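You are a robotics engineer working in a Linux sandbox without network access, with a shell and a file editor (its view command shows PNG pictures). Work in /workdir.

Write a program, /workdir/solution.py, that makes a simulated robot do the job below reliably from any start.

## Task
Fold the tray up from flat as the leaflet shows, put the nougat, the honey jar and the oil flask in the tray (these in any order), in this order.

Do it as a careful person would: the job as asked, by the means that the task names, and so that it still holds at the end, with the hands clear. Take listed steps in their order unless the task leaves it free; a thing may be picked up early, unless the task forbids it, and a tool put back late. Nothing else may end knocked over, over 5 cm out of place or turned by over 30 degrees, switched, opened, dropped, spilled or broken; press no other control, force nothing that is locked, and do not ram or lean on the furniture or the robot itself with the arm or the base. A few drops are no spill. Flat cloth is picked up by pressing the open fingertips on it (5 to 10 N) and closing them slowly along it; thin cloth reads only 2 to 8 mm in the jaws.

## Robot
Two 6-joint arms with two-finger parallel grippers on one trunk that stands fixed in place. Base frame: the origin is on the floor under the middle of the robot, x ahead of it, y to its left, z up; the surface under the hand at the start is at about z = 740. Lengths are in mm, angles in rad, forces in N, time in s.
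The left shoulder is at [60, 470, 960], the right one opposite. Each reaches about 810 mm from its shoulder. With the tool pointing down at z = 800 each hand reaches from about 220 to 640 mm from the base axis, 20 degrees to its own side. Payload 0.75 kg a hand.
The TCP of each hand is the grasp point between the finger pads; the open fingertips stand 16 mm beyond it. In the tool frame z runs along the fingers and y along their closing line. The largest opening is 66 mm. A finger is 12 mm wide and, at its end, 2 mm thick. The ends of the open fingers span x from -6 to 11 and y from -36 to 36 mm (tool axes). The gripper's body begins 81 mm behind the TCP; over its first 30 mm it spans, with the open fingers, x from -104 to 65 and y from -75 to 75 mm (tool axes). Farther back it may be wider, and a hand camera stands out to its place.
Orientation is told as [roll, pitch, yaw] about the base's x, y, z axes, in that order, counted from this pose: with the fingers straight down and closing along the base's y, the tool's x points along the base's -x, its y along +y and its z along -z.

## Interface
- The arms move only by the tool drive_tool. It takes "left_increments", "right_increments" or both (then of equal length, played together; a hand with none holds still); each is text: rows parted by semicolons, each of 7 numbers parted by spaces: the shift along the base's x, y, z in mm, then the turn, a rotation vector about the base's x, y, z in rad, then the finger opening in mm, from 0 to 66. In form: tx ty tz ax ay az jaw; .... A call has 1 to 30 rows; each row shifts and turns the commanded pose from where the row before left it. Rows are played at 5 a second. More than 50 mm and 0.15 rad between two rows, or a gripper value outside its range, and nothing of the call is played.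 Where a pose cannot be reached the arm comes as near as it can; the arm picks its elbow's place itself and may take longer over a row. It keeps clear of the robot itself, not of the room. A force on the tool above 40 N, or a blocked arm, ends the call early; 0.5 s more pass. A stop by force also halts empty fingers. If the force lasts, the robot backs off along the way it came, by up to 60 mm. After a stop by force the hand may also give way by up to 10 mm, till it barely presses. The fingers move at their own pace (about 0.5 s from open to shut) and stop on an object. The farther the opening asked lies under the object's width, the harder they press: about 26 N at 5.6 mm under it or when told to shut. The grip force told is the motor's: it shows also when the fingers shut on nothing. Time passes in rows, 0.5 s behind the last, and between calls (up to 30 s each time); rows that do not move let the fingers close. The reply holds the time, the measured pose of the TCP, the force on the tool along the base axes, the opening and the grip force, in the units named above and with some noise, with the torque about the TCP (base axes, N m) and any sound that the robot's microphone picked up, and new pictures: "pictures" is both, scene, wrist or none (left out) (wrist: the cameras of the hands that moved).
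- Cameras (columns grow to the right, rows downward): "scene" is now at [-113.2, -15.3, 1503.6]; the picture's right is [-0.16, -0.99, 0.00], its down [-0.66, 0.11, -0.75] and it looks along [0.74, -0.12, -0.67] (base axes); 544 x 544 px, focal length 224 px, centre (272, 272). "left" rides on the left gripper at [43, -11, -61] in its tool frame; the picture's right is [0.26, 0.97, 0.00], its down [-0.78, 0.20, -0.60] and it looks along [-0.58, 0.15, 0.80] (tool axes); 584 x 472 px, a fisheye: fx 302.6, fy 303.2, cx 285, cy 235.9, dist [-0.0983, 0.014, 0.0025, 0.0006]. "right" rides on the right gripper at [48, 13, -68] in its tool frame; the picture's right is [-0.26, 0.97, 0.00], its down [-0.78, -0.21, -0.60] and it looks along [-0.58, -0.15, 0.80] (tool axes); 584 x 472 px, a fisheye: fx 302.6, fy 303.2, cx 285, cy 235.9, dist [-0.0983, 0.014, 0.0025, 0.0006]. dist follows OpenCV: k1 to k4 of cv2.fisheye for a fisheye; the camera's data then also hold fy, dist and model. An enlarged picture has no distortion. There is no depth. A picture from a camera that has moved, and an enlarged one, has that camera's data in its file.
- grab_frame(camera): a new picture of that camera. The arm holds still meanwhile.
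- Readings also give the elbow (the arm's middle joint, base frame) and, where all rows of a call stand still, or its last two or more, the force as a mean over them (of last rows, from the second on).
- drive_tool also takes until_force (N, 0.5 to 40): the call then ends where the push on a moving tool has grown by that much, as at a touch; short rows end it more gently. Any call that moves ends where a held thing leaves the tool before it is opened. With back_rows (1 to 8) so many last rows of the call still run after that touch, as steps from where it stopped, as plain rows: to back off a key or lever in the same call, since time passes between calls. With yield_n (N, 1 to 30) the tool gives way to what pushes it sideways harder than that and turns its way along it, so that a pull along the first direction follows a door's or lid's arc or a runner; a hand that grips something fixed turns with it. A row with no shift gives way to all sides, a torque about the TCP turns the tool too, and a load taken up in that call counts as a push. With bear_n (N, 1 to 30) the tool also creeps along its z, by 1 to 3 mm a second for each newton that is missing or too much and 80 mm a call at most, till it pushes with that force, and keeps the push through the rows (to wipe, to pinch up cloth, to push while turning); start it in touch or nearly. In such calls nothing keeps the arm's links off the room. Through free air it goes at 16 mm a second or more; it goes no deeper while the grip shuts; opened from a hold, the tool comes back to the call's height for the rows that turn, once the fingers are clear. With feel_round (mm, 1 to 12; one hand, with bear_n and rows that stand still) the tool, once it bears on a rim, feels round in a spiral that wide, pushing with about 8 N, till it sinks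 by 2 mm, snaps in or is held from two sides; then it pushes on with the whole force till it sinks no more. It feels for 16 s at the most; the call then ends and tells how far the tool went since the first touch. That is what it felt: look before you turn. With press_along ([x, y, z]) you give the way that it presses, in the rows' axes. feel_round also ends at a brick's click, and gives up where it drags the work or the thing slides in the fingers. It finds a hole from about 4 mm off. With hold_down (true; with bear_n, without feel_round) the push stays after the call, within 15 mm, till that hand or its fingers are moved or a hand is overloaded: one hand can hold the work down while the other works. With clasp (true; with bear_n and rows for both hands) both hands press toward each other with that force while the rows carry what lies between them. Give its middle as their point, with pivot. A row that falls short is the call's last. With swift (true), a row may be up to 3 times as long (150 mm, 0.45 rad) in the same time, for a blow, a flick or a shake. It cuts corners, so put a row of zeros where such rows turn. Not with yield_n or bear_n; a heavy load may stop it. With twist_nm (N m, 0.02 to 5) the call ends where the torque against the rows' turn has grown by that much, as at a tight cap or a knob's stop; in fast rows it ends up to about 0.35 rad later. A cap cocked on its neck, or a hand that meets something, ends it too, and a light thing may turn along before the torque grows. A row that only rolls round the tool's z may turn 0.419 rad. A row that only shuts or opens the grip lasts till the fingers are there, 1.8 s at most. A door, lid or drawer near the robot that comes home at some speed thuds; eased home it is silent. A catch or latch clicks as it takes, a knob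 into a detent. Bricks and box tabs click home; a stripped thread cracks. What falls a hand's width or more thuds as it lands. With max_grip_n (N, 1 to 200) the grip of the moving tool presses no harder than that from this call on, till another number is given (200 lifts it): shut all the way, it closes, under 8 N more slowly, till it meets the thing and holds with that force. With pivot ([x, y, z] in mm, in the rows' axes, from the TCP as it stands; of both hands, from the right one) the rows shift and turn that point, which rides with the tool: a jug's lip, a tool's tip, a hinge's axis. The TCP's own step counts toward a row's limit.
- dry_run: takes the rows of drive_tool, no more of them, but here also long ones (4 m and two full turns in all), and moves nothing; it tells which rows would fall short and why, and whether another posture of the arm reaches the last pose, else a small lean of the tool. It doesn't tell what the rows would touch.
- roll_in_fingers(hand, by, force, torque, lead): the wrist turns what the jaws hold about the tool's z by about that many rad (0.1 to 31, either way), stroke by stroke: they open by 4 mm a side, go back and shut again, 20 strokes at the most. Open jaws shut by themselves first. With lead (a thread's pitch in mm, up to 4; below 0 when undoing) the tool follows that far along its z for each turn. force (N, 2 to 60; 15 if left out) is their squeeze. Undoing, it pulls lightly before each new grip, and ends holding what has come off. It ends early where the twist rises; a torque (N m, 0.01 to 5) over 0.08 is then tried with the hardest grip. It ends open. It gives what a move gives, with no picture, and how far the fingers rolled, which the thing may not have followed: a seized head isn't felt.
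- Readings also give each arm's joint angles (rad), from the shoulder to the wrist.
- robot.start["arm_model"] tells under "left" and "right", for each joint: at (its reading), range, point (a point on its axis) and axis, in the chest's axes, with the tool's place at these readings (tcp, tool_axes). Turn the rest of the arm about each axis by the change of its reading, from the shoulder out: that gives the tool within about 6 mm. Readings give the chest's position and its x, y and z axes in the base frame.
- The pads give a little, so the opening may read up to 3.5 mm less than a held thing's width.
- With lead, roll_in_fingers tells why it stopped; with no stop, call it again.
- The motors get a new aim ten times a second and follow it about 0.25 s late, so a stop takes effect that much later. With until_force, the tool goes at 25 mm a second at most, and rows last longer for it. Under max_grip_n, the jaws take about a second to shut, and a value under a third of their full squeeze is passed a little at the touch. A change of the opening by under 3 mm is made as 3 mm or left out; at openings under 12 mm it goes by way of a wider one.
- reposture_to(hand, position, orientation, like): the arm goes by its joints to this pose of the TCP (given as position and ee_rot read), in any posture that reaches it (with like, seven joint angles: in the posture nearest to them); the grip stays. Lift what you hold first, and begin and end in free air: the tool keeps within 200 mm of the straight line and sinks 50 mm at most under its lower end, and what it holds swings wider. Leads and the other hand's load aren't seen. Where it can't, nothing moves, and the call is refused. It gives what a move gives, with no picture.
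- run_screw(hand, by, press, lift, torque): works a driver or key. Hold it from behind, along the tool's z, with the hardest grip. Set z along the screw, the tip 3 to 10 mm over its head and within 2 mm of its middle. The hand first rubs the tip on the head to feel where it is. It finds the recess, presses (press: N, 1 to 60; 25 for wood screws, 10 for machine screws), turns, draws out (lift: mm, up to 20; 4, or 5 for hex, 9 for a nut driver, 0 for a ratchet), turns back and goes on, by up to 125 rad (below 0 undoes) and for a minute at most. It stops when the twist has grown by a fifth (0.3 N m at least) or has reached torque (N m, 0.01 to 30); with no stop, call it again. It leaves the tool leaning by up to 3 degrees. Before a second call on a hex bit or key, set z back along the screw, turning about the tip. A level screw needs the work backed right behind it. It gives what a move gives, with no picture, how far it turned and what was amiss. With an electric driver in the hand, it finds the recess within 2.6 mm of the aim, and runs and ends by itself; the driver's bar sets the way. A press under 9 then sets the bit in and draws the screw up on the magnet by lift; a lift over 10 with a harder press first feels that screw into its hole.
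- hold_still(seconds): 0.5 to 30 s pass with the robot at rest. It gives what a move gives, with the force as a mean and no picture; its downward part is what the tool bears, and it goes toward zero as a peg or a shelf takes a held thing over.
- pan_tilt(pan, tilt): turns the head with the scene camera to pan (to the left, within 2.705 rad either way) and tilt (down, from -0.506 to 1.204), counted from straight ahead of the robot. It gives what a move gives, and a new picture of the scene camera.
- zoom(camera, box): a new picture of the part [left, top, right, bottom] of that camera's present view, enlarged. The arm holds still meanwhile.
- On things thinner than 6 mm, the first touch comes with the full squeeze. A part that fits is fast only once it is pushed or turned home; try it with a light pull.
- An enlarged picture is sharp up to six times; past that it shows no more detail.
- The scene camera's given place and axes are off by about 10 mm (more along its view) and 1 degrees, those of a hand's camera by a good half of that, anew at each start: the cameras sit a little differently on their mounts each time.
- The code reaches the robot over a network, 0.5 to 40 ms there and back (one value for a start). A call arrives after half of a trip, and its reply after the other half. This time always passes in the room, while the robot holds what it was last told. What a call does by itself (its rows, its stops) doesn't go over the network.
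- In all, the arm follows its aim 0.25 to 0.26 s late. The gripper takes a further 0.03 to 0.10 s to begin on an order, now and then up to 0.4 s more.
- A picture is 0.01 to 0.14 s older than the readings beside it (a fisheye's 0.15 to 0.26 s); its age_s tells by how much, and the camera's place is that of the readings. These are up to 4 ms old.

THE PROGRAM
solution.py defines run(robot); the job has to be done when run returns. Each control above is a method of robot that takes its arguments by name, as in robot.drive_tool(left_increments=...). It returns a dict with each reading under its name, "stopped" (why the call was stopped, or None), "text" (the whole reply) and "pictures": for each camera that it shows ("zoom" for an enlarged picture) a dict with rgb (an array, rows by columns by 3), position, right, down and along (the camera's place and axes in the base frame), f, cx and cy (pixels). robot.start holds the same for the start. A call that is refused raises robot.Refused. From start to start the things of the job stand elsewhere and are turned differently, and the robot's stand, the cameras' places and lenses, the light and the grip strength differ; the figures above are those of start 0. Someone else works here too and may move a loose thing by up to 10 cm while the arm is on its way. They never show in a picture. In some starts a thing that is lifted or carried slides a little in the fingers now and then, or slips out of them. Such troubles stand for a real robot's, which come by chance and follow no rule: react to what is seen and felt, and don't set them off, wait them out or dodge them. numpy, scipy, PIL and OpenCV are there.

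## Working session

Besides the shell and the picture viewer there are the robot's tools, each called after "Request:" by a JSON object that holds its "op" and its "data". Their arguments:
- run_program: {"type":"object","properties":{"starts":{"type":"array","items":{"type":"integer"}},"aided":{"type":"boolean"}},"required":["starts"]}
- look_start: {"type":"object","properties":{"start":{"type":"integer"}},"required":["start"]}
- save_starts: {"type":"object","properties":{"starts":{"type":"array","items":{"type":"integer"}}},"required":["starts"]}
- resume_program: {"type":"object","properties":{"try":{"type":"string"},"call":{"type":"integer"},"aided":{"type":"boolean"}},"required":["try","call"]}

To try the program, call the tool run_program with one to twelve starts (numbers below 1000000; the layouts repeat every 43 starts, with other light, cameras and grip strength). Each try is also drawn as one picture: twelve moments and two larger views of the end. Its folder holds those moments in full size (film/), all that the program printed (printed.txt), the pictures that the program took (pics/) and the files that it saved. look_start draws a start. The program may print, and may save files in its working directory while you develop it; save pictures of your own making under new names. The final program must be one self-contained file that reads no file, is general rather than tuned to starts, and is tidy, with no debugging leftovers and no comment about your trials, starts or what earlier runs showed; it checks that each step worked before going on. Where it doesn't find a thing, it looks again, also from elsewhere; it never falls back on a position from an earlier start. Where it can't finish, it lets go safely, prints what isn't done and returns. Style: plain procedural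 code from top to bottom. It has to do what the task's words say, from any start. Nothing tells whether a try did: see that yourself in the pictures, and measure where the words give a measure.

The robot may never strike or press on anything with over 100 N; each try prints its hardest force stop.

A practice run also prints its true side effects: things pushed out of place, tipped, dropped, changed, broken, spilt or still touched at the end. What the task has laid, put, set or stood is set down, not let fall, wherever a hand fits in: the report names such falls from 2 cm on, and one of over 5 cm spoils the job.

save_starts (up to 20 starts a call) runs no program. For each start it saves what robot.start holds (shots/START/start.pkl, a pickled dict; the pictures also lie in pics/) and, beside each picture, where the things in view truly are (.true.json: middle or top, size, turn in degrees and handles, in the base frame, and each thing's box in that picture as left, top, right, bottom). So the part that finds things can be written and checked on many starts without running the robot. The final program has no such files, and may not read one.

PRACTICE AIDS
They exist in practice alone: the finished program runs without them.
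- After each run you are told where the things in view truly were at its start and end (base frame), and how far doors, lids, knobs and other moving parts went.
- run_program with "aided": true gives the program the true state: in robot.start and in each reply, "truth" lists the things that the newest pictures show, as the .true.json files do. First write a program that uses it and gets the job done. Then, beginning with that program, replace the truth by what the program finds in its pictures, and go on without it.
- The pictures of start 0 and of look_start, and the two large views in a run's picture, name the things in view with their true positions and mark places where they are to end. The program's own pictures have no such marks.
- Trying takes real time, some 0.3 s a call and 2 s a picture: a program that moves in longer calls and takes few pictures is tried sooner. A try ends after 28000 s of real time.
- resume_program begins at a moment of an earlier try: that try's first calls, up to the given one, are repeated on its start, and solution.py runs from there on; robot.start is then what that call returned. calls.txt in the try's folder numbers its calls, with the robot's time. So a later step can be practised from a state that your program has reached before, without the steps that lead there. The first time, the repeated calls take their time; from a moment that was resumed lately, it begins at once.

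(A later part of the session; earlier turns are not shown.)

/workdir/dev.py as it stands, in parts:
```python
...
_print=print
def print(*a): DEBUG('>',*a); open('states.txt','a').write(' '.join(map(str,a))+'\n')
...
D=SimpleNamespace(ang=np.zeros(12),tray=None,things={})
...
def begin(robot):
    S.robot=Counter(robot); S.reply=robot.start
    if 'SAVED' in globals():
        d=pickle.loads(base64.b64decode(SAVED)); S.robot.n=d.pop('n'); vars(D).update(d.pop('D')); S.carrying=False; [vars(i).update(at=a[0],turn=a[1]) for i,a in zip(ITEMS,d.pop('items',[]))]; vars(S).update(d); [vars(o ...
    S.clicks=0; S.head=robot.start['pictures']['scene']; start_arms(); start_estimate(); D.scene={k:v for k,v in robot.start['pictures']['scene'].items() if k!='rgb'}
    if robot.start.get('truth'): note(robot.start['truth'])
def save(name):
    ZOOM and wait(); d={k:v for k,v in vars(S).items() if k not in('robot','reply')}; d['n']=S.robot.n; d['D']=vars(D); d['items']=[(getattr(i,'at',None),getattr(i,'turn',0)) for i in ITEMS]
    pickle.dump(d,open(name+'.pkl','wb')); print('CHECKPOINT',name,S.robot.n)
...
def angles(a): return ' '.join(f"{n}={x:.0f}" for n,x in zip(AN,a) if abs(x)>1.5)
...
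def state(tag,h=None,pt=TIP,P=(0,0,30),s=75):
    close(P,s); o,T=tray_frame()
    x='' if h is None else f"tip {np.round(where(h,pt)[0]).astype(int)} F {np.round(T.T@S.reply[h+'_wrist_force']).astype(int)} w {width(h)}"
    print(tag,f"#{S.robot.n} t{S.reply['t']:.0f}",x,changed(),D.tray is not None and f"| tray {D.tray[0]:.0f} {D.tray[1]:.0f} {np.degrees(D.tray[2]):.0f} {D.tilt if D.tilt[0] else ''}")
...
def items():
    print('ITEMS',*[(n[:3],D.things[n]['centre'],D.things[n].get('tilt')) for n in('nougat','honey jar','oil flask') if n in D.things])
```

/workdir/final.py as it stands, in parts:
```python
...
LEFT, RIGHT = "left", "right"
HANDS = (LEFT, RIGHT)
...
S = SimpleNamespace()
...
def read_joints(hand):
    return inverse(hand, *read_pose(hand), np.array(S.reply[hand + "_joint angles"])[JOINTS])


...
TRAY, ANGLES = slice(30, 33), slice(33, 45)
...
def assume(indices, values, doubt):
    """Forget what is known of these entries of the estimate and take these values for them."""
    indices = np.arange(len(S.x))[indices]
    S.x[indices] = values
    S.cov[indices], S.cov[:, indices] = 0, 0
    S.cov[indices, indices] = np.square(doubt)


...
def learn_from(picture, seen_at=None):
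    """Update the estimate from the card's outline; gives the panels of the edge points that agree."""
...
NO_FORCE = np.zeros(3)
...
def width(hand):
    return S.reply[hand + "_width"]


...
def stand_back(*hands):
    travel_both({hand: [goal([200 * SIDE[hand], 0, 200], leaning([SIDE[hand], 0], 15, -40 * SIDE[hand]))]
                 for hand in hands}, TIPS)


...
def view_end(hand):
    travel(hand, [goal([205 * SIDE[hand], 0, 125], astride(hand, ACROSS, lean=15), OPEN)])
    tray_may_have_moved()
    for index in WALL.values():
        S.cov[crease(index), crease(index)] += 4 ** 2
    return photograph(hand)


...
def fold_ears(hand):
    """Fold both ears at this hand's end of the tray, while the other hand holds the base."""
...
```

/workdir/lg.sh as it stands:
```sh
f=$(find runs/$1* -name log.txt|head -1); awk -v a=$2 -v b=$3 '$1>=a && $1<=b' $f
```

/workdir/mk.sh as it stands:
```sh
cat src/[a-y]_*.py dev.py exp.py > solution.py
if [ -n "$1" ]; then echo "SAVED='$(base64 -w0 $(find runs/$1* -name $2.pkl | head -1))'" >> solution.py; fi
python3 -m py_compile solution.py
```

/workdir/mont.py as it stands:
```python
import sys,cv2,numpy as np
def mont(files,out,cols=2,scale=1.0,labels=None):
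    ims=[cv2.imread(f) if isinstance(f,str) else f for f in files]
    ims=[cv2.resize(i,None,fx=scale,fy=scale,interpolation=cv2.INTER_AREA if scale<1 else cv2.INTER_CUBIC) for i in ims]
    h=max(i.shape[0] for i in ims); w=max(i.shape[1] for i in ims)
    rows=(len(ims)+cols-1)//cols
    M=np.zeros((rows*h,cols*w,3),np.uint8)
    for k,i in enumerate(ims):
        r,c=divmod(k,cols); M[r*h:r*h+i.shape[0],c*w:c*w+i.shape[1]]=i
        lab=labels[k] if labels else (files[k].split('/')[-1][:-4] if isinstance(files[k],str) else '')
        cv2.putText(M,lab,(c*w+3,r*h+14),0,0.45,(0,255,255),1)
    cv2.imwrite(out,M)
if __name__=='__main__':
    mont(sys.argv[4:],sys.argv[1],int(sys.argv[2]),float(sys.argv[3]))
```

```bash
cd /workdir && sed -n 330,440p runs/083_start32/calls.txt | tr '\n' ';' | sed 's/ s drive_tool//g'; echo; grep -n grab runs/083_start32/calls.txt | sed -n 20,45p | tr '\n' ';'; ls runs/083_start32/pics/*t.png | sed 's/.*\///' | sed -n 22,47p | tr '\n' ' '; cat runs/088_start32/solution.py; cat runs/088_start32/printed.txt
```

```text
330 403.1;331 409.7 s hold_still;332 412.0;333 413.6;334 415.5;335 417.6;336 418.7 s hold_still;337 418.7 s grab_frame;338 421.5;339 425.7;340 427.2;341 428.8;342 429.5;343 430.3;344 432.9;345 433.9 s hold_still;346 434.0 s grab_frame;347 436.0;348 436.9;349 440.7;350 443.2 s hold_still;351 445.4;352 447.4;353 449.7;354 450.9;355 451.8;356 452.8;357 453.9;358 455.3;359 456.8;360 457.5;361 463.1 s hold_still;362 465.2;363 466.9;364 468.3;365 469.3 s hold_still;366 469.3 s grab_frame;367 471.5;368 472.6;369 473.4;370 477.1;371 479.7 s hold_still;372 481.8;373 483.6;374 486.0;375 487.1;376 488.3;377 489.2;378 490.2;379 491.1;380 492.4;381 493.1;382 498.6 s hold_still;383 500.8;384 502.5;385 503.9;386 504.9 s hold_still;387 504.9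 s grab_frame;388 507.0;389 509.3;390 513.5;391 515.1;392 516.7;393 517.4;394 518.2;395 518.9;396 521.4;397 522.5 s hold_still;398 522.5 s grab_frame;399 524.5;400 525.5;401 526.2;402 526.9;403 530.7;404 533.2 s hold_still;405 535.4;406 537.1;407 539.5;408 540.6;409 541.5;410 542.7;411 543.6;412 545.1;413 546.0;414 546.8;415 552.3 s hold_still;416 554.2;417 556.0;418 557.6;419 558.6 s hold_still;420 558.7 s grab_frame;421 560.7;422 561.9;423 562.6;424 566.4;425 568.9 s hold_still;426 570.6;427 571.5;428 573.1;429 574.8;430 577.2;431 578.3;432 579.5;433 580.8;434 586.3 s hold_still;435 587.9;436 589.6;437 591.0;438 592.0 s hold_still;439 592.0 s grab_frame;440 594.9;
157:157 196.5 s grab_frame;159:159 197.6 s grab_frame;162:162 202.8 s grab_frame;164:164 203.9 s grab_frame;167:167 206.7 s grab_frame;169:169 207.8 s grab_frame;172:172 211.6 s grab_frame;174:174 212.8 s grab_frame;227:227 272.4 s grab_frame;234:234 280.9 s grab_frame;261:261 315.8 s grab_frame;264:264 319.5 s grab_frame;266:266 320.7 s grab_frame;312:312 382.6 s grab_frame;318:318 390.0 s grab_frame;337:337 418.7 s grab_frame;346:346 434.0 s grab_frame;366:366 469.3 s grab_frame;387:387 504.9 s grab_frame;398:398 522.5 s grab_frame;420:420 558.7 s grab_frame;439:439 592.0 s grab_frame;454:454 617.2 s grab_frame;469:469 641.6 s grab_frame;482:482 663.7 s grab_frame;496:496 681.2 s grab_frame;185_left.png 187_right.png 190_left.png 193_right.png 196_left.png 198_right.png 201_left.png 203_right.png 261_right.png 269_right.png 298_right.png 301_left.png 303_right.png 352_right.png 359_right.png 379_right.png 389_left.png 410_left.png 432_left.png 444_right.png 467_right.png 487_right.png 503_right.png 519_right.png 533_right.png 547_left.png def run(robot):
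    s=robot.start
    print({k:s[k] for k in s if k.startswith(('left_p','left_w','right_p','right_w','right_g','stopped'))})
    z=robot.zoom(camera='scene',box=[190,220,370,340])
    robot.grab_frame(camera='left'); robot.grab_frame(camera='right')
    print([(t['name'],t['centre'],t.get('now',t.get('yaw'))) for t in z['truth'] if t['name'] in('tray','tray right front ear','tray front wall')])
{'stopped': None, 'left_position': [398.8, 38.2, 758.4], 'left_wrist_force': [0.4, -1.4, 23.2], 'left_width': 0.0, 'right_position': [393.6, -189.4, 878.9], 'right_wrist_force': [1.1, 0.7, 2.3], 'right_width': 66.0, 'right_gripper_force': 0.1}
[('tray', [385.0, 19.0, 741.0], -87.0), ('tray front wall', [316.0, 15.0, 768.0], 83.9), ('tray right front ear', [319.0, -129.0, 766.0], -10.4)]
```

```bash
cd /workdir && cat > exp.py <<'E'
ZOOM=True
def run(robot):
    begin(robot); S.robot.n=388
    for h,o in S.order.items():
        o.q=read_joints(h); o.slack,o.load,o.extra=np.zeros((3,6)); o.force=o.trim=NO_FORCE; o.jaw=width(h)
    assume(TRAY,[385,19,np.radians(93)],[5,5,0.04])
    stand_back(*HANDS)
    for h in HANDS: learn_from(view_end(h))
    state('resumed'); save('lears')
    try: fold_ears(RIGHT)
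    except Trouble as t: print('TROUBLE',t)
    _print(angles(D.ang))
E
sh mk.sh 084_start32 lears
```

```text
(no output)
```

Request:
{"op": "resume_program", "data": {"try": "083_start32", "call": 388, "aided": true}}

```text
start 32: the program ran to its end; ended at 612 s after 70 calls; force stops 0; side effects: none; picture: runs/089_start32/film.png
truly, at the start (base frame, mm): tray middle [240.0, 7.0, 741.0], turned -109.0 degrees; nougat middle [489.0, 172.0, 756.0], turned -127.0 degrees; tray inside top [243.0, 5.0, 743.0], turned -109.0 degrees; honey jar middle [407.0, 320.0, 772.0], turned -64.0 degrees; oil flask middle [285.0, -402.0, 803.0], turned -158.0 degrees; tray left back ear middle [374.0, 112.0, 741.0], turned to 0.0 degrees (shut 90.0, open 0.0); tray left inner wall middle [308.0, 199.0, 741.0], turned to 0.0 degrees (shut 90.0, open 0.0); tray left wall top middle [298.0, 171.0, 741.0], turned to 0.0 degrees (shut 90.0, open 0.0); tray left outer wall middle [288.0, 143.0, 741.0], turned to 0.0 degrees (shut 90.0, open 0.0); tray right back ear middle [278.0, -160.0, 741.0], turned to 0.0 degrees (shut 90.0, open 0.0); tray left front ear middle [201.0, 173.0, 741.0], turned to 0.0 degrees (shut 90.0, open 0.0); tray back wall middle [327.0, -24.0, 741.0], turned to 0.0 degrees (shut 90.0, open 0.0); tray right outer wall middle [191.0, -130.0, 741.0], turned to 0.0 degrees (shut 90.0, open 0.0); tray right wall top middle [181.0, -158.0, 741.0], turned to 0.0 degrees (shut 90.0, open 0.0); gift tray leaflet middle [667.0, 80.0, 873.0], turned -89.0 degrees; tray right inner wall middle [172.0, -186.0, 741.0], turned to 0.0 degrees (shut 90.0, open 0.0)
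truly, at the end (base frame, mm): tray middle [414.0, 49.0, 741.0], turned -82.0 degrees; nougat middle [558.0, 491.0, 756.0], turned -180.0 degrees; tray inside top [418.0, 50.0, 743.0], turned -82.0 degrees; honey jar middle [400.0, 490.0, 772.0], turned -34.0 degrees; oil flask middle [340.0, -491.0, 803.0], turned 172.0 degrees; tray front wall middle [346.0, 39.0, 768.0], turned to 86.2 degrees (shut 90.0, open 0.0); tray back wall middle [486.0, 60.0, 767.0], turned to 76.5 degrees (shut 90.0, open 0.0); tray left front ear middle [359.0, 158.0, 769.0], turned to 88.3 degrees (shut 90.0, open 0.0); tray left back ear middle [440.0, 173.0, 773.0], turned to 83.6 degrees (shut 90.0, open 0.0); tray right inner wall middle [444.0, -153.0, 747.0], turned to 0.9 degrees (shut 90.0, open 0.0); tray right front ear middle [377.0, -101.0, 767.0], turned to 18.1 degrees (shut 90.0, open 0.0); tray right back ear middle [474.0, -59.0, 773.0], turned to 87.7 degrees (shut 90.0, open 0.0); tray right wall top middle [440.0, -124.0, 745.0], turned to 0.7 degrees (shut 90.0, open 0.0); tray left outer wall middle [393.0, 193.0, 742.0], turned to 0.0 degrees (shut 90.0, open 0.0); tray right outer wall middle [435.0, -94.0, 743.0], turned to 3.4 degrees (shut 90.0, open 0.0); tray left wall top middle [388.0, 222.0, 742.0], turned to 0.3 degrees (shut 90.0, open 0.0)
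truly, parts that move: tray left back ear turns from 90 (shut) to 0 (open) degrees: 0 at the start, 0 to 148 on the way, 83.6 at the end; tray left inner wall turns from 90 (shut) to 0 (open) degrees: 0 at the start, 0 to 0.4 on the way, 0.4 at the end; tray left wall top turns from 90 (shut) to 0 (open) degrees: 0 at the start, 0 to 0.4 on the way, 0.3 at the end; tray left outer wall turns from 90 (shut) to 0 (open) degrees: 0 at the start, 0 to 0.1 on the way, 0 at the end; tray right back ear turns from 90 (shut) to 0 (open) degrees: 0 at the start, -6.6 to 149.8 on the way, 87.7 at the end; tray left front ear turns from 90 (shut) to 0 (open) degrees: 0 at the start, -24 to 150.9 on the way, 88.3 at the end; tray back wall turns from 90 (shut) to 0 (open) degrees: 0 at the start, -0.2 to 131.7 on the way, 76.5 at the end; tray right outer wall turns from 90 (shut) to 0 (open) degrees: 0 at the start, 0 to 21.6 on the way, 3.4 at the end
N=86 F=76 LN=88 LF=84 RN=18 RF=88 Ro=3
```

```bash
cd /workdir; cat runs/089_start32/states.txt; sh lg.sh 089_start32 388 460; ls runs/089_start32/pics
```

```text
resumed #396 t517  N=84 F=75 LN=89 LF=84 RN=-10 Ro=2 Rt=1 Ri=1 | tray 385 19 93 
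CHECKPOINT lears 397
cracked #412 t543 tip [-116  -14   20] F [-3  5  2] w 29.0 F=74 RF=94 Ro=4 | tray 388 16 93 
ironed g1.5 #424 t562 tip [-80 -57  32] F [-4  1  1] w 24.8 F=87 RF=150 | tray 388 16 93 
ear #430 t569  F=77 RF=88 | tray 387 16 93 
  # 433 row 16 (right hand): the held thing left the tool; the commanded pose is n
cracked #437 t580 tip [-126    1   18] F [-14   6  10] w 30.4 N=92 RN=34 Ro=1 | tray 404 31 104 
  # 438 row 3 (right hand): the held thing left the tool; the commanded pose is no
ironed g0.0 #451 t603 tip [-77  57  32] F [-1  1  3] w 26.1 N=89 RN=18 Ro=3 | tray 414 49 98 
ear #457 t609  N=86 | tray 414 49 98 
389 stand_back l n10 aim 200 0 200 err -2.0 -3.1 5.0 rot -1.0 -1.2 -0.2 F 0 0 0 | 1 -0 -4 jaw 66 66.0 0 
389 stand_back r n9 aim -200 0 200 err 5.3 -4.5 14.7 rot 1.0 -1.8 0.8 F 0 0 0 | 4 -5 -1 jaw 0 0.0 15 
390 view_end l n10 aim 205 0 125 err -1.9 1.0 8.0 rot 0.6 0.9 -0.2 F 0 0 0 | -0 -1 4 jaw 66 66.0 0 
392 learn left 153 [ 0.2 -0.  -0.2] [ 0.  -0.1 -0.2] [-1. -1. -0. -0.  0. -0.  0.  0.  0.  0.  0.  0.]
393 view_end r n10 aim -205 -0 125 err -2.2 4.1 4.0 rot 0.7 -0.4 0.4 F 0 0 0 | 0 -1 2 jaw 66 66.0 0 
395 learn right 124 [-1.9  1.9 -0.2] [ 0.   0.  -0.2] [-1.  0. -0. -3.  0. -0. -0. -0. -0.  0.  0.  0.]
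396 > resumed #396 t517  N=84 F=75 LN=89 LF=84 RN=-10 Ro=2 Rt=1 Ri=1 | tray 385 19 93 
397 > CHECKPOINT lears 397
398 stand_back r n10 aim -200 0 200 err -1.8 -0.4 -5.4 rot 0.1 0.7 0.4 F 0 0 0 | -0 -1 -3 jaw 66 66.0 0 
399 hold_base l n18 aim 10 -0 100 err 2.3 0.0 -8.1 rot -0.1 -2.0 0.3 F 0 0 0 | 6 5 2 jaw 0 0.0 4 
400 hold_down l n5 aim 10 0 14 err -1.7 0.2 -1.6 rot 0.3 -0.5 -0.2 F 0 0 0 | -1 -0 2 jaw 0 0.0 4 
401 hold_down l n4 aim 8 0 2 err -1.8 -1.9 0.7 rot -0.3 0.6 0.1 F 0 0 -8 0 0 0| 5 3 18 jaw 0 0.0 4 
402 hold_down l n1 aim 6 -2 3 err 0.0 -0.1 -0.1 rot 0.2 0.3 0.0 F 0 0 -25 0 0 12| 4 2 26 jaw 0 0.0 4 
403 view_end r n10 aim -205 0 125 err -2.1 3.2 0.7 rot 0.7 -0.7 -0.1 F 0 0 0 | 1 -0 1 jaw 66 66.0 0 
405 learn right 81 [ 2.6  3.  -0. ] [-0.  -0.1 -0.2] [-0. -0. -0. -0. -0. -0.  0.  0.  0.  0.  0.  0.]
406 crack_ear r n7 aim -155 -72 47 err -3.2 3.1 -2.6 rot 1.0 0.2 -0.0 F 0 0 0 | -0 -1 2 jaw 59 58.7 0 
407 crack_ear r n2 aim -152 -62 24 err 0.4 4.0 -3.7 rot 0.3 0.4 0.2 F 0 0 0 | -0 -1 2 jaw 59 58.7 0 
408 crack_ear r n1 aim -152 -62 24 err 0.8 3.3 -2.9 rot 0.4 -0.1 -0.1 F 0 0 0 | 2 0 -2 jaw 59 58.7 0 
409 crack_ear r n1 aim -152 -62 24 err 2.5 -0.9 1.2 rot -0.2 -0.3 0.0 F 0 0 0 | -1 3 -2 jaw 59 58.7 0 
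410 crack_ear r n16 aim -112 -10 21 err -4.1 -4.0 -0.7 rot -0.0 -0.1 -0.4 F 0 0 0 | -4 6 2 jaw 29 29.0 0 
412 > cracked #412 t543 tip [-116  -14   20] F [-3  5  2] w 29.0 F=74 RF=94 Ro=4 | tray 388 16 93 
413 crack_ear r n8 aim -180 -10 29 err -1.1 -2.3 -1.2 rot 0.3 -0.1 -0.3 F 0 0 0 | 3 -6 -4 jaw 29 29.0 0 
414 iron_ear r n6 aim -180 -74 32 err -0.3 0.9 1.8 rot -0.1 -0.2 0.5 F 0 0 0 | -3 5 2 jaw 59 59.1 0 
415 iron_ear r n9 aim -135 -65 32 err 2.9 1.8 -1.0 rot -0.5 0.2 0.3 F 2 -0 0 0 0 0| -3 5 2 jaw 59 59.1 0 
416 iron_ear r n3 aim -122 -64 32 err 1.1 1.1 -0.1 rot -0.3 -0.1 0.3 F 2 -0 0 0 0 0| -5 4 1 jaw 59 59.1 0 
417 iron_ear r n2 aim -110 -64 32 err -1.0 -0.1 0.8 rot -0.1 0.2 0.2 F 2 -0 0 0 0 0| -6 5 1 jaw 59 59.1 0 
418 iron_ear r n3 aim -98 -63 32 err 0.7 1.7 -1.1 rot 0.3 0.3 -0.1 F 2 -0 0 0 0 0| -4 5 2 jaw 53 53.1 0 
419 iron_ear r n2 aim -91 -59 32 err 1.7 -4.2 0.9 rot -0.6 -0.5 -0.3 F 2 -0 0 0 0 0| -1 1 0 jaw 43 43.6 0 
420 iron_ear r n2 aim -85 -56 32 err -3.7 0.8 -2.2 rot 0.6 0.6 -0.3 F 2 -0 0 0 0 0| 2 -5 0 jaw 35 35.6 1 
421 iron_ear r n2 aim -79 -54 32 err -3.1 -3.4 -0.3 rot -0.3 -0.1 -0.3 F 2 -0 0 0 0 0| -5 5 1 jaw 26 24.8 0 
422 iron_ear r n1 aim -79 -54 32 err -1.9 -3.2 -0.4 rot -0.3 -0.1 -0.4 F 2 -0 0 0 0 0| -4 -0 1 jaw 26 24.8 1 
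424 > ironed g1.5 #424 t562 tip [-80 -57  32] F [-4  1  1] w 24.8 F=87 RF=150 | tray 388 16 93 
425 iron_ear r n7 aim -125 -55 32 err -3.2 1.1 -5.3 rot 0.3 0.5 -0.1 F 0 0 0 | 5 -6 -4 jaw 33 33.3 0 
426 rise r n6 aim -133 -54 100 err -1.1 -0.1 -2.7 rot 0.1 0.3 0.2 F 0 0 0 | 1 0 -3 jaw 33 33.3 0 
427 view_end r n4 aim -205 0 125 err -0.1 -4.7 5.3 rot -0.7 -0.3 0.2 F 0 0 0 | 4 -5 -2 jaw 66 66.0 0 
429 learn right 90 [-0.5 -1.4  0.2] [-0.  -0.1  0.4] [-0.  2. -0. -0. -0. -1.  0.  0.  0.  0.  0.  0.]
429 recognise 5 [    0. -2115.  -976.  -318.]
429 learn right 90 [-0.  -0.   0.2] [-0.  -0.1  0.1] [-0.  0. -1. -0.  0. -1.  0.  0.  0.  0.  0.  0.]
430 > ear #430 t569  F=77 RF=88 | tray 387 16 93 
431 crack_ear r n7 aim -155 72 47 err -2.3 -1.0 3.6 rot -0.3 0.1 -0.0 F 0 0 0 | -2 3 3 jaw 59 59.1 0 
432 crack_ear r n3 aim -152 62 24 err -1.6 0.4 -0.2 rot 0.1 -0.1 -0.5 F 0 0 0 | -3 3 3 jaw 59 59.1 0 
433 >   # 433 row 16 (right hand): the held thing left the tool; the commanded pose is n
435 crack_ear r n16 aim -112 10 21 err -14.7 -8.7 -2.8 rot -0.2 1.0 -1.0 F 0 0 0 | -15 7 9 jaw 29 30.4 6 
437 > cracked #437 t580 tip [-126    1   18] F [-14   6  10] w 30.4 N=92 RN=34 Ro=1 | tray 404 31 104 
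438 >   # 438 row 3 (right hand): the held thing left the tool; the commanded pose is no
440 crack_ear r n8 aim -180 10 29 err -0.3 0.6 -3.0 rot 0.1 0.3 -0.2 F 0 0 0 | 3 -4 -5 jaw 29 28.4 0 
441 iron_ear r n6 aim -180 74 32 err -0.6 -1.7 2.9 rot -0.3 -0.1 -0.1 F 0 0 0 | 3 -4 -4 jaw 59 58.4 0 
442 iron_ear r n9 aim -135 65 32 err 2.8 2.5 2.7 rot -0.1 -0.2 0.3 F 2 -0 0 0 0 0| -3 3 2 jaw 59 58.4 0 
443 iron_ear r n3 aim -122 64 32 err 2.2 2.4 3.0 rot 0.1 -0.3 0.4 F 2 -0 0 0 0 0| -3 4 1 jaw 59 58.4 0 
444 iron_ear r n2 aim -110 64 32 err -4.6 -6.3 1.5 rot 0.1 0.2 -1.4 F 2 -0 0 0 0 0| -11 7 8 jaw 59 57.8 0 
445 iron_ear r n3 aim -98 63 32 err -9.8 -10.5 -0.3 rot 0.3 0.1 -2.3 F 2 -0 0 0 0 0| -16 6 9 jaw 53 52.5 0 
446 iron_ear r n4 aim -91 59 32 err -8.7 -5.3 -3.7 rot 0.4 0.4 -1.4 F 2 -0 0 0 0 0| -21 5 11 jaw 43 42.6 0 
447 iron_ear r n3 aim -85 56 32 err -4.5 -0.1 -5.1 rot 0.6 0.6 -0.3 F 2 -0 0 0 0 0| -19 2 4 jaw 35 35.0 1 
448 iron_ear r n2 aim -79 55 32 err 25.7 27.2 4.0 rot -1.1 -1.2 5.4 F 2 -0 0 0 0 0| -4 2 0 jaw 26 26.1 0 
449 iron_ear r n7 aim -79 55 32 err 2.5 2.6 0.3 rot -0.0 0.3 0.8 F 2 -0 0 0 0 0| -1 2 3 jaw 26 26.1 0 
451 > ironed g0.0 #451 t603 tip [-77  57  32] F [-1  1  3] w 26.1 N=89 RN=18 Ro=3 | tray 414 49 98 
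452 iron_ear r n8 aim -125 55 32 err 0.2 1.4 -0.1 rot -0.0 0.3 0.3 F 0 0 0 | 4 -4 -4 jaw 33 33.0 0 
453 rise r n6 aim -129 56 100 err 2.5 -4.7 0.2 rot -0.1 -0.2 -0.2 F 0 0 0 | -1 0 -4 jaw 33 33.0 0 
454 view_end r n4 aim -205 0 125 err 0.8 -1.5 1.8 rot -0.1 -0.7 -0.1 F 0 0 0 | 0 0 -2 jaw 66 66.0 0 
456 learn right 0 [ 0.  0. -0.] [-0.  0. -0.] [ 0. -0. -0. -0.  0. -0. -0.  0. -0. -0.  0.  0.]
456 recognise 4 [    0. -1370.  -446.  -238.]
456 learn right 0 [ 0.  0. -0.] [-0.  0. -0.] [ 0. -0. -0. -0.  0. -0. -0.  0. -0. -0.  0.  0.]
457 > ear #457 t609  N=86 | tray 414 49 98 
458 rise l n7 aim 30 -25 100 err 0.3 1.4 -9.0 rot 0.4 -0.4 0.1 F 0 0 0 | 0 -0 -4 jaw 0 0.0 4 
440_left.json
440_left.png
444_right.json
444_right.png
445_zoom.json
445_zoom.png
454_right.json
454_right.png
461_zoom.json
461_zoom.png
474_zoom.json
474_zoom.png
479_right.json
479_right.png
480_zoom.json
480_zoom.png
488_zoom.json
488_zoom.png
502_zoom.json
502_zoom.png
508_right.json
508_right.png
509_zoom.json
509_zoom.png
```

```bash
cd /workdir && P=runs/089_start32/pics; python3 mont.py tmp/m.png 3 0.9 $P/445_zoom.png $P/461_zoom.png $P/480_zoom.png $P/488_zoom.png $P/502_zoom.png $P/479_right.png
```

```text
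(no output)
```

View /workdir/tmp/m.png

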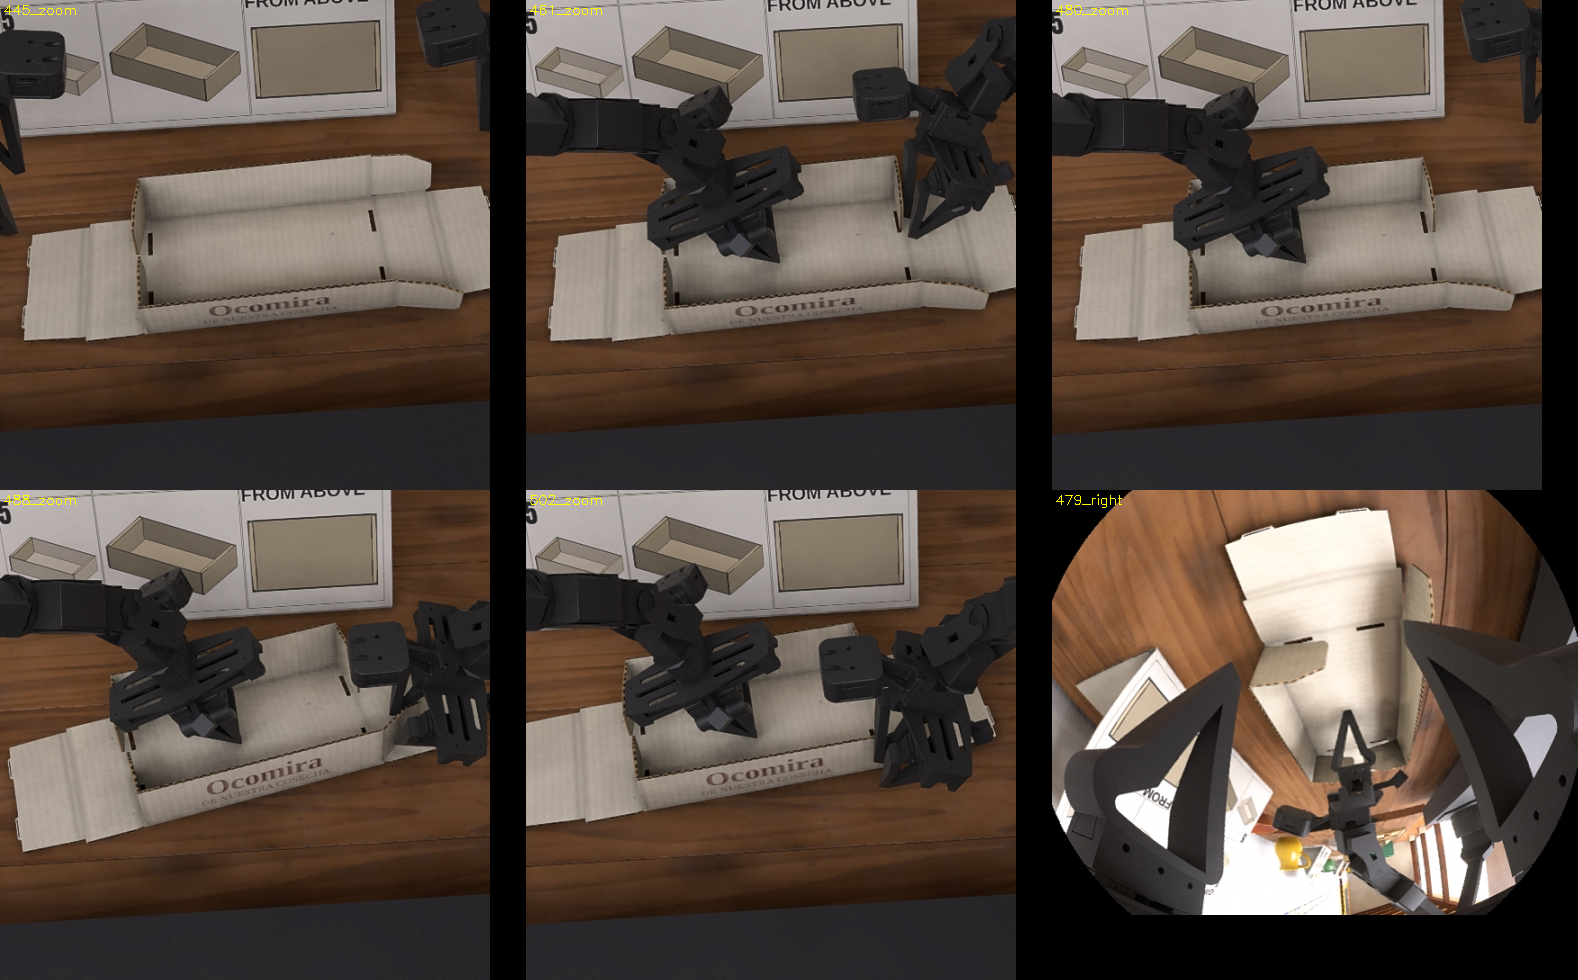

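```bash
cd /workdir && sed -n 255,337p runs/083_start32/calls.txt | tr '\n' ';' | sed 's/ s drive_tool//g'; for r in 085 086 087 088; do head -3 runs/${r}_start32/calls.txt | tr '\n' ' '; tail -1 runs/${r}_start32/calls.txt; done; cat > solution.py <<'E'
def run(robot):
    s=robot.start
    print({k:s[k] for k in s if k.startswith(('left_p','left_w','right_p','right_w','right_g','stopped'))})
    z=robot.zoom(camera='scene',box=[190,220,370,340])
    robot.grab_frame(camera='right')
    print([(t['name'],t['centre'],t.get('now',t.get('yaw'))) for t in z['truth'] if t['name'] in('tray','tray right back ear','tray back wall','tray right outer wall')])
E
```

```text
255 306.7 s hold_still;256 309.1;257 310.6;258 312.5;259 314.8;260 315.8 s hold_still;261 315.8 s grab_frame;262 318.5;263 319.5 s hold_still;264 319.5 s grab_frame;265 320.6 s hold_still;266 320.7 s grab_frame;267 321.9;268 323.0;269 323.8;270 324.9;271 325.6;272 326.4;273 327.7;274 328.4;275 329.2;276 330.8;277 331.6;278 333.3;279 334.5;280 335.2;281 336.6;282 337.3;283 338.0;284 339.2;285 345.7;286 347.2;287 348.1;288 349.2;289 350.8;290 351.9;291 352.7;292 353.4;293 354.7;294 355.5;295 356.4;296 358.1;297 359.8;298 360.8;299 361.7;300 363.1;301 364.6;302 366.1;303 367.5;304 372.1 s hold_still;305 373.5;306 374.4;307 375.6;308 377.5;309 379.3;310 381.5;311 382.6 s hold_still;312 382.6 s grab_frame;313 385.3;314 387.4;315 388.2;316 388.9;317 389.9 s hold_still;318 390.0 s grab_frame;319 391.6;320 392.5;321 393.2;322 394.4;323 395.3;324 396.7;325 398.0;326 399.2;327 400.3;328 401.4;329 402.4;330 403.1;331 409.7 s hold_still;332 412.0;333 413.6;334 415.5;335 417.6;336 418.7 s hold_still;337 418.7 s grab_frame;1 2.1 s drive_tool 2 2.1 s zoom 3 6.2 s drive_tool 426 562.7 s grab_frame
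1 2.1 s drive_tool 2 2.1 s zoom 3 6.2 s drive_tool 428 569.0 s grab_frame
1 2.1 s drive_tool 2 2.1 s zoom 3 6.2 s drive_tool 183 218.1 s grab_frame
1 2.1 s drive_tool 2 2.1 s zoom 3 6.2 s drive_tool 401 522.6 s grab_frame
```

Request:
{"op": "resume_program", "data": {"try": "083_start32", "call": 312, "aided": true}}

```text
start 32: the program ran to its end; ended at 383 s after 2 calls; force stops 0; side effects: none; picture: runs/090_start32/film.png
truly, at the start (base frame, mm): tray middle [240.0, 7.0, 741.0], turned -109.0 degrees; nougat middle [489.0, 172.0, 756.0], turned -127.0 degrees; tray inside top [243.0, 5.0, 743.0], turned -109.0 degrees; honey jar middle [407.0, 320.0, 772.0], turned -64.0 degrees; oil flask middle [285.0, -402.0, 803.0], turned -158.0 degrees; tray left back ear middle [374.0, 112.0, 741.0], turned to 0.0 degrees (shut 90.0, open 0.0); tray left inner wall middle [308.0, 199.0, 741.0], turned to 0.0 degrees (shut 90.0, open 0.0); tray left wall top middle [298.0, 171.0, 741.0], turned to 0.0 degrees (shut 90.0, open 0.0); tray left outer wall middle [288.0, 143.0, 741.0], turned to 0.0 degrees (shut 90.0, open 0.0); tray right back ear middle [278.0, -160.0, 741.0], turned to 0.0 degrees (shut 90.0, open 0.0); tray left front ear middle [201.0, 173.0, 741.0], turned to 0.0 degrees (shut 90.0, open 0.0); tray back wall middle [327.0, -24.0, 741.0], turned to 0.0 degrees (shut 90.0, open 0.0); tray right outer wall middle [191.0, -130.0, 741.0], turned to 0.0 degrees (shut 90.0, open 0.0); tray right wall top middle [181.0, -158.0, 741.0], turned to 0.0 degrees (shut 90.0, open 0.0); gift tray leaflet middle [667.0, 80.0, 873.0], turned -89.0 degrees; tray right inner wall middle [172.0, -186.0, 741.0], turned to 0.0 degrees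 (shut 90.0, open 0.0)
truly, at the end (base frame, mm): tray middle [386.0, 19.0, 741.0], turned -87.0 degrees; nougat middle [558.0, 491.0, 756.0], turned -180.0 degrees; tray inside top [390.0, 19.0, 743.0], turned -87.0 degrees; honey jar middle [400.0, 490.0, 772.0], turned -34.0 degrees; oil flask middle [340.0, -491.0, 803.0], turned 172.0 degrees; tray right back ear middle [484.0, -120.0, 750.0], turned to 0.5 degrees (shut 90.0, open 0.0); tray back wall middle [477.0, 24.0, 750.0], turned to 19.2 degrees (shut 90.0, open 0.0); tray left back ear middle [467.0, 168.0, 750.0], turned to 1.2 degrees (shut 90.0, open 0.0); tray left outer wall middle [377.0, 163.0, 742.0], turned to 0.0 degrees (shut 90.0, open 0.0); tray right outer wall middle [394.0, -126.0, 743.0], turned to 3.9 degrees (shut 90.0, open 0.0); tray left wall top middle [375.0, 193.0, 742.0], turned to 0.3 degrees (shut 90.0, open 0.0); tray right wall top middle [396.0, -156.0, 745.0], turned to 0.9 degrees (shut 90.0, open 0.0); tray right inner wall middle [397.0, -185.0, 748.0], turned to 1.0 degrees (shut 90.0, open 0.0); tray front wall middle [317.0, 15.0, 768.0], turned to 85.8 degrees (shut 90.0, open 0.0); tray left inner wall middle [374.0, 222.0, 742.0], turned to 0.4 degrees (shut 90.0, open 0.0); gift tray leaflet middle [667.0, 80.0, 873.0], turned -89.0 degrees
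truly, parts that move: tray left back ear turns from 90 (shut) to 0 (open) degrees: 0 at the start, 0 to 1.3 on the way, 1.2 at the end; tray left inner wall turns from 90 (shut) to 0 (open) degrees: 0 at the start, 0 to 0.4 on the way, 0.4 at the end; tray left wall top turns from 90 (shut) to 0 (open) degrees: 0 at the start, 0 to 0.4 on the way, 0.3 at the end; tray left outer wall turns from 90 (shut) to 0 (open) degrees: 0 at the start, 0 to 0.1 on the way, 0 at the end; tray right back ear turns from 90 (shut) to 0 (open) degrees: 0 at the start, 0 to 8.9 on the way, 0.5 at the end; tray left front ear turns from 90 (shut) to 0 (open) degrees: 0 at the start, -24 to 0 on the way, -10.5 at the end; tray back wall turns from 90 (shut) to 0 (open) degrees: 0 at the start, -0.2 to 41.2 on the way, 19.2 at the end; tray right outer wall turns from 90 (shut) to 0 (open) degrees: 0 at the start, 0 to 21.6 on the way, 3.9 at the end
{'stopped': None, 'left_position': [472.2, 102.3, 850.0], 'left_wrist_force': [1.3, -1.6, -3.8], 'left_width': 66.0, 'right_position': [493.2, -48.0, 835.7], 'right_wrist_force': [-5.9, -4.4, 1.0], 'right_width': 51.2, 'right_gripper_force': 0.1}
[('tray', [386.0, 19.0, 741.0], -87.0), ('tray right back ear', [484.0, -120.0, 750.0], 0.5), ('tray back wall', [477.0, 24.0, 750.0], 19.2), ('tray right outer wall', [394.0, -126.0, 743.0], 3.9)]
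```

Request:
{"op": "resume_program", "data": {"try": "083_start32", "call": 266, "aided": true}}

```text
start 32: the program ran to its end; ended at 321 s after 2 calls; force stops 0; side effects: none; picture: runs/091_start32/film.png
truly, at the start (base frame, mm): tray middle [240.0, 7.0, 741.0], turned -109.0 degrees; nougat middle [489.0, 172.0, 756.0], turned -127.0 degrees; tray inside top [243.0, 5.0, 743.0], turned -109.0 degrees; honey jar middle [407.0, 320.0, 772.0], turned -64.0 degrees; oil flask middle [285.0, -402.0, 803.0], turned -158.0 degrees; tray left back ear middle [374.0, 112.0, 741.0], turned to 0.0 degrees (shut 90.0, open 0.0); tray left inner wall middle [308.0, 199.0, 741.0], turned to 0.0 degrees (shut 90.0, open 0.0); tray left wall top middle [298.0, 171.0, 741.0], turned to 0.0 degrees (shut 90.0, open 0.0); tray left outer wall middle [288.0, 143.0, 741.0], turned to 0.0 degrees (shut 90.0, open 0.0); tray right back ear middle [278.0, -160.0, 741.0], turned to 0.0 degrees (shut 90.0, open 0.0); tray left front ear middle [201.0, 173.0, 741.0], turned to 0.0 degrees (shut 90.0, open 0.0); tray back wall middle [327.0, -24.0, 741.0], turned to 0.0 degrees (shut 90.0, open 0.0); tray right outer wall middle [191.0, -130.0, 741.0], turned to 0.0 degrees (shut 90.0, open 0.0); tray right wall top middle [181.0, -158.0, 741.0], turned to 0.0 degrees (shut 90.0, open 0.0); gift tray leaflet middle [667.0, 80.0, 873.0], turned -89.0 degrees; tray right inner wall middle [172.0, -186.0, 741.0], turned to 0.0 degrees (shut 90.0, open 0.0)
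truly, at the end (base frame, mm): tray middle [392.0, 20.0, 741.0], turned -89.0 degrees; nougat middle [558.0, 491.0, 756.0], turned -180.0 degrees; tray inside top [396.0, 20.0, 743.0], turned -89.0 degrees; honey jar middle [400.0, 490.0, 772.0], turned -34.0 degrees; oil flask middle [340.0, -491.0, 803.0], turned 172.0 degrees; tray right back ear middle [487.0, -122.0, 742.0], turned to 1.3 degrees (shut 90.0, open 0.0); tray left back ear middle [481.0, 167.0, 742.0], turned to 1.3 degrees (shut 90.0, open 0.0); tray back wall middle [485.0, 22.0, 742.0], turned to 0.0 degrees (shut 90.0, open 0.0); tray right outer wall middle [395.0, -125.0, 743.0], turned to 3.5 degrees (shut 90.0, open 0.0); tray left outer wall middle [389.0, 165.0, 742.0], turned to 0.0 degrees (shut 90.0, open 0.0); tray right wall top middle [396.0, -154.0, 745.0], turned to 1.0 degrees (shut 90.0, open 0.0); tray left wall top middle [388.0, 195.0, 742.0], turned to 0.4 degrees (shut 90.0, open 0.0); tray right inner wall middle [397.0, -184.0, 748.0], turned to 1.1 degrees (shut 90.0, open 0.0); tray left inner wall middle [387.0, 225.0, 742.0], turned to 0.4 degrees (shut 90.0, open 0.0); gift tray leaflet middle [667.0, 80.0, 873.0], turned -89.0 degrees; tray right front ear middle [322.0, -125.0, 766.0], turned to -10.5 degrees (shut 90.0, open 0.0)
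truly, parts that move: tray left back ear turns from 90 (shut) to 0 (open) degrees: 0 at the start, 0 to 1.3 on the way, 1.3 at the end; tray left inner wall turns from 90 (shut) to 0 (open) degrees: 0 at the start, 0 to 0.4 on the way, 0.4 at the end; tray left wall top turns from 90 (shut) to 0 (open) degrees: 0 at the start, 0 to 0.4 on the way, 0.4 at the end; tray left outer wall turns from 90 (shut) to 0 (open) degrees: 0 at the start, 0 to 0.1 on the way, 0 at the end; tray right back ear turns from 90 (shut) to 0 (open) degrees: 0 at the start, 0 to 8.9 on the way, 1.3 at the end; tray left front ear turns from 90 (shut) to 0 (open) degrees: 0 at the start, -24 to 0 on the way, -10.5 at the end; tray back wall turns from 90 (shut) to 0 (open) degrees: 0 at the start, -0.2 to 0 on the way, 0 at the end; tray right outer wall turns from 90 (shut) to 0 (open) degrees: 0 at the start, 0 to 21.6 on the way, 3.5 at the end
{'stopped': None, 'left_position': [487.9, 101.9, 798.9], 'left_wrist_force': [1.6, -1.7, 1.9], 'left_width': 66.0, 'right_position': [481.6, -54.6, 785.8], 'right_wrist_force': [0.3, 0.2, 2.1], 'right_width': 65.7, 'right_gripper_force': 0.1}
[('tray', [392.0, 20.0, 741.0], -89.0), ('tray right back ear', [487.0, -122.0, 742.0], 1.3), ('tray back wall', [485.0, 22.0, 742.0], 0.0), ('tray right outer wall', [395.0, -125.0, 743.0], 3.5)]
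```

Request:
{"op": "resume_program", "data": {"try": "083_start32", "call": 304, "aided": true}}

```text
start 32: the program ran to its end; ended at 372 s after 2 calls; force stops 0; side effects: wg tray is still touched; wg tray back is still touched; picture: runs/092_start32/film.png
truly, at the start (base frame, mm): tray middle [240.0, 7.0, 741.0], turned -109.0 degrees; nougat middle [489.0, 172.0, 756.0], turned -127.0 degrees; tray inside top [243.0, 5.0, 743.0], turned -109.0 degrees; honey jar middle [407.0, 320.0, 772.0], turned -64.0 degrees; oil flask middle [285.0, -402.0, 803.0], turned -158.0 degrees; tray left back ear middle [374.0, 112.0, 741.0], turned to 0.0 degrees (shut 90.0, open 0.0); tray left inner wall middle [308.0, 199.0, 741.0], turned to 0.0 degrees (shut 90.0, open 0.0); tray left wall top middle [298.0, 171.0, 741.0], turned to 0.0 degrees (shut 90.0, open 0.0); tray left outer wall middle [288.0, 143.0, 741.0], turned to 0.0 degrees (shut 90.0, open 0.0); tray right back ear middle [278.0, -160.0, 741.0], turned to 0.0 degrees (shut 90.0, open 0.0); tray left front ear middle [201.0, 173.0, 741.0], turned to 0.0 degrees (shut 90.0, open 0.0); tray back wall middle [327.0, -24.0, 741.0], turned to 0.0 degrees (shut 90.0, open 0.0); tray right outer wall middle [191.0, -130.0, 741.0], turned to 0.0 degrees (shut 90.0, open 0.0); tray right wall top middle [181.0, -158.0, 741.0], turned to 0.0 degrees (shut 90.0, open 0.0); gift tray leaflet middle [667.0, 80.0, 873.0], turned -89.0 degrees; tray right inner wall middle [172.0, -186.0, 741.0], turned to 0.0 degrees (shut 90.0, open 0.0)
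truly, at the end (base frame, mm): tray middle [393.0, 21.0, 741.0], turned -89.0 degrees; nougat middle [558.0, 491.0, 756.0], turned -180.0 degrees; tray inside top [397.0, 21.0, 743.0], turned -89.0 degrees; honey jar middle [400.0, 490.0, 772.0], turned -34.0 degrees; oil flask middle [340.0, -491.0, 803.0], turned 172.0 degrees; tray left back ear middle [475.0, 167.0, 759.0], turned to 1.3 degrees (shut 90.0, open 0.0); tray right back ear middle [482.0, -122.0, 758.0], turned to 0.5 degrees (shut 90.0, open 0.0); tray back wall middle [479.0, 23.0, 759.0], turned to 41.1 degrees (shut 90.0, open 0.0); tray left outer wall middle [390.0, 166.0, 742.0], turned to 0.1 degrees (shut 90.0, open 0.0); tray right outer wall middle [396.0, -124.0, 743.0], turned to 3.6 degrees (shut 90.0, open 0.0); tray left wall top middle [389.0, 195.0, 742.0], turned to 0.4 degrees (shut 90.0, open 0.0); tray right wall top middle [397.0, -154.0, 745.0], turned to 0.9 degrees (shut 90.0, open 0.0); tray left inner wall middle [388.0, 225.0, 742.0], turned to 0.4 degrees (shut 90.0, open 0.0); tray right inner wall middle [398.0, -183.0, 748.0], turned to 1.0 degrees (shut 90.0, open 0.0); tray front wall middle [325.0, 19.0, 768.0], turned to 85.9 degrees (shut 90.0, open 0.0); tray left front ear middle [316.0, 163.0, 766.0], turned to -10.5 degrees (shut 90.0, open 0.0)
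truly, parts that move: tray left back ear turns from 90 (shut) to 0 (open) degrees: 0 at the start, 0 to 1.3 on the way, 1.3 at the end; tray left inner wall turns from 90 (shut) to 0 (open) degrees: 0 at the start, 0 to 0.4 on the way, 0.4 at the end; tray left wall top turns from 90 (shut) to 0 (open) degrees: 0 at the start, 0 to 0.4 on the way, 0.4 at the end; tray left outer wall turns from 90 (shut) to 0 (open) degrees: 0 at the start, 0 to 0.1 on the way, 0.1 at the end; tray right back ear turns from 90 (shut) to 0 (open) degrees: 0 at the start, 0 to 1.3 on the way, 0.5 at the end; tray left front ear turns from 90 (shut) to 0 (open) degrees: 0 at the start, -10.5 to 0 on the way, -10.5 at the end; tray back wall turns from 90 (shut) to 0 (open) degrees: 0 at the start, 0 to 41.1 on the way, 41.1 at the end; tray right outer wall turns from 90 (shut) to 0 (open) degrees: 0 at the start, 0 to 3.6 on the way, 3.6 at the end
{'stopped': None, 'left_position': [471.8, 105.5, 770.1], 'left_wrist_force': [5.8, -3.2, 25.3], 'left_width': 59.4, 'right_position': [470.6, -42.1, 770.0], 'right_wrist_force': [3.2, 1.7, 25.8], 'right_width': 48.8, 'right_gripper_force': 10.8}
[('tray', [393.0, 21.0, 741.0], -89.0), ('tray right back ear', [482.0, -122.0, 758.0], 0.5), ('tray back wall', [479.0, 23.0, 759.0], 41.1), ('tray right outer wall', [396.0, -124.0, 743.0], 3.6)]
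```

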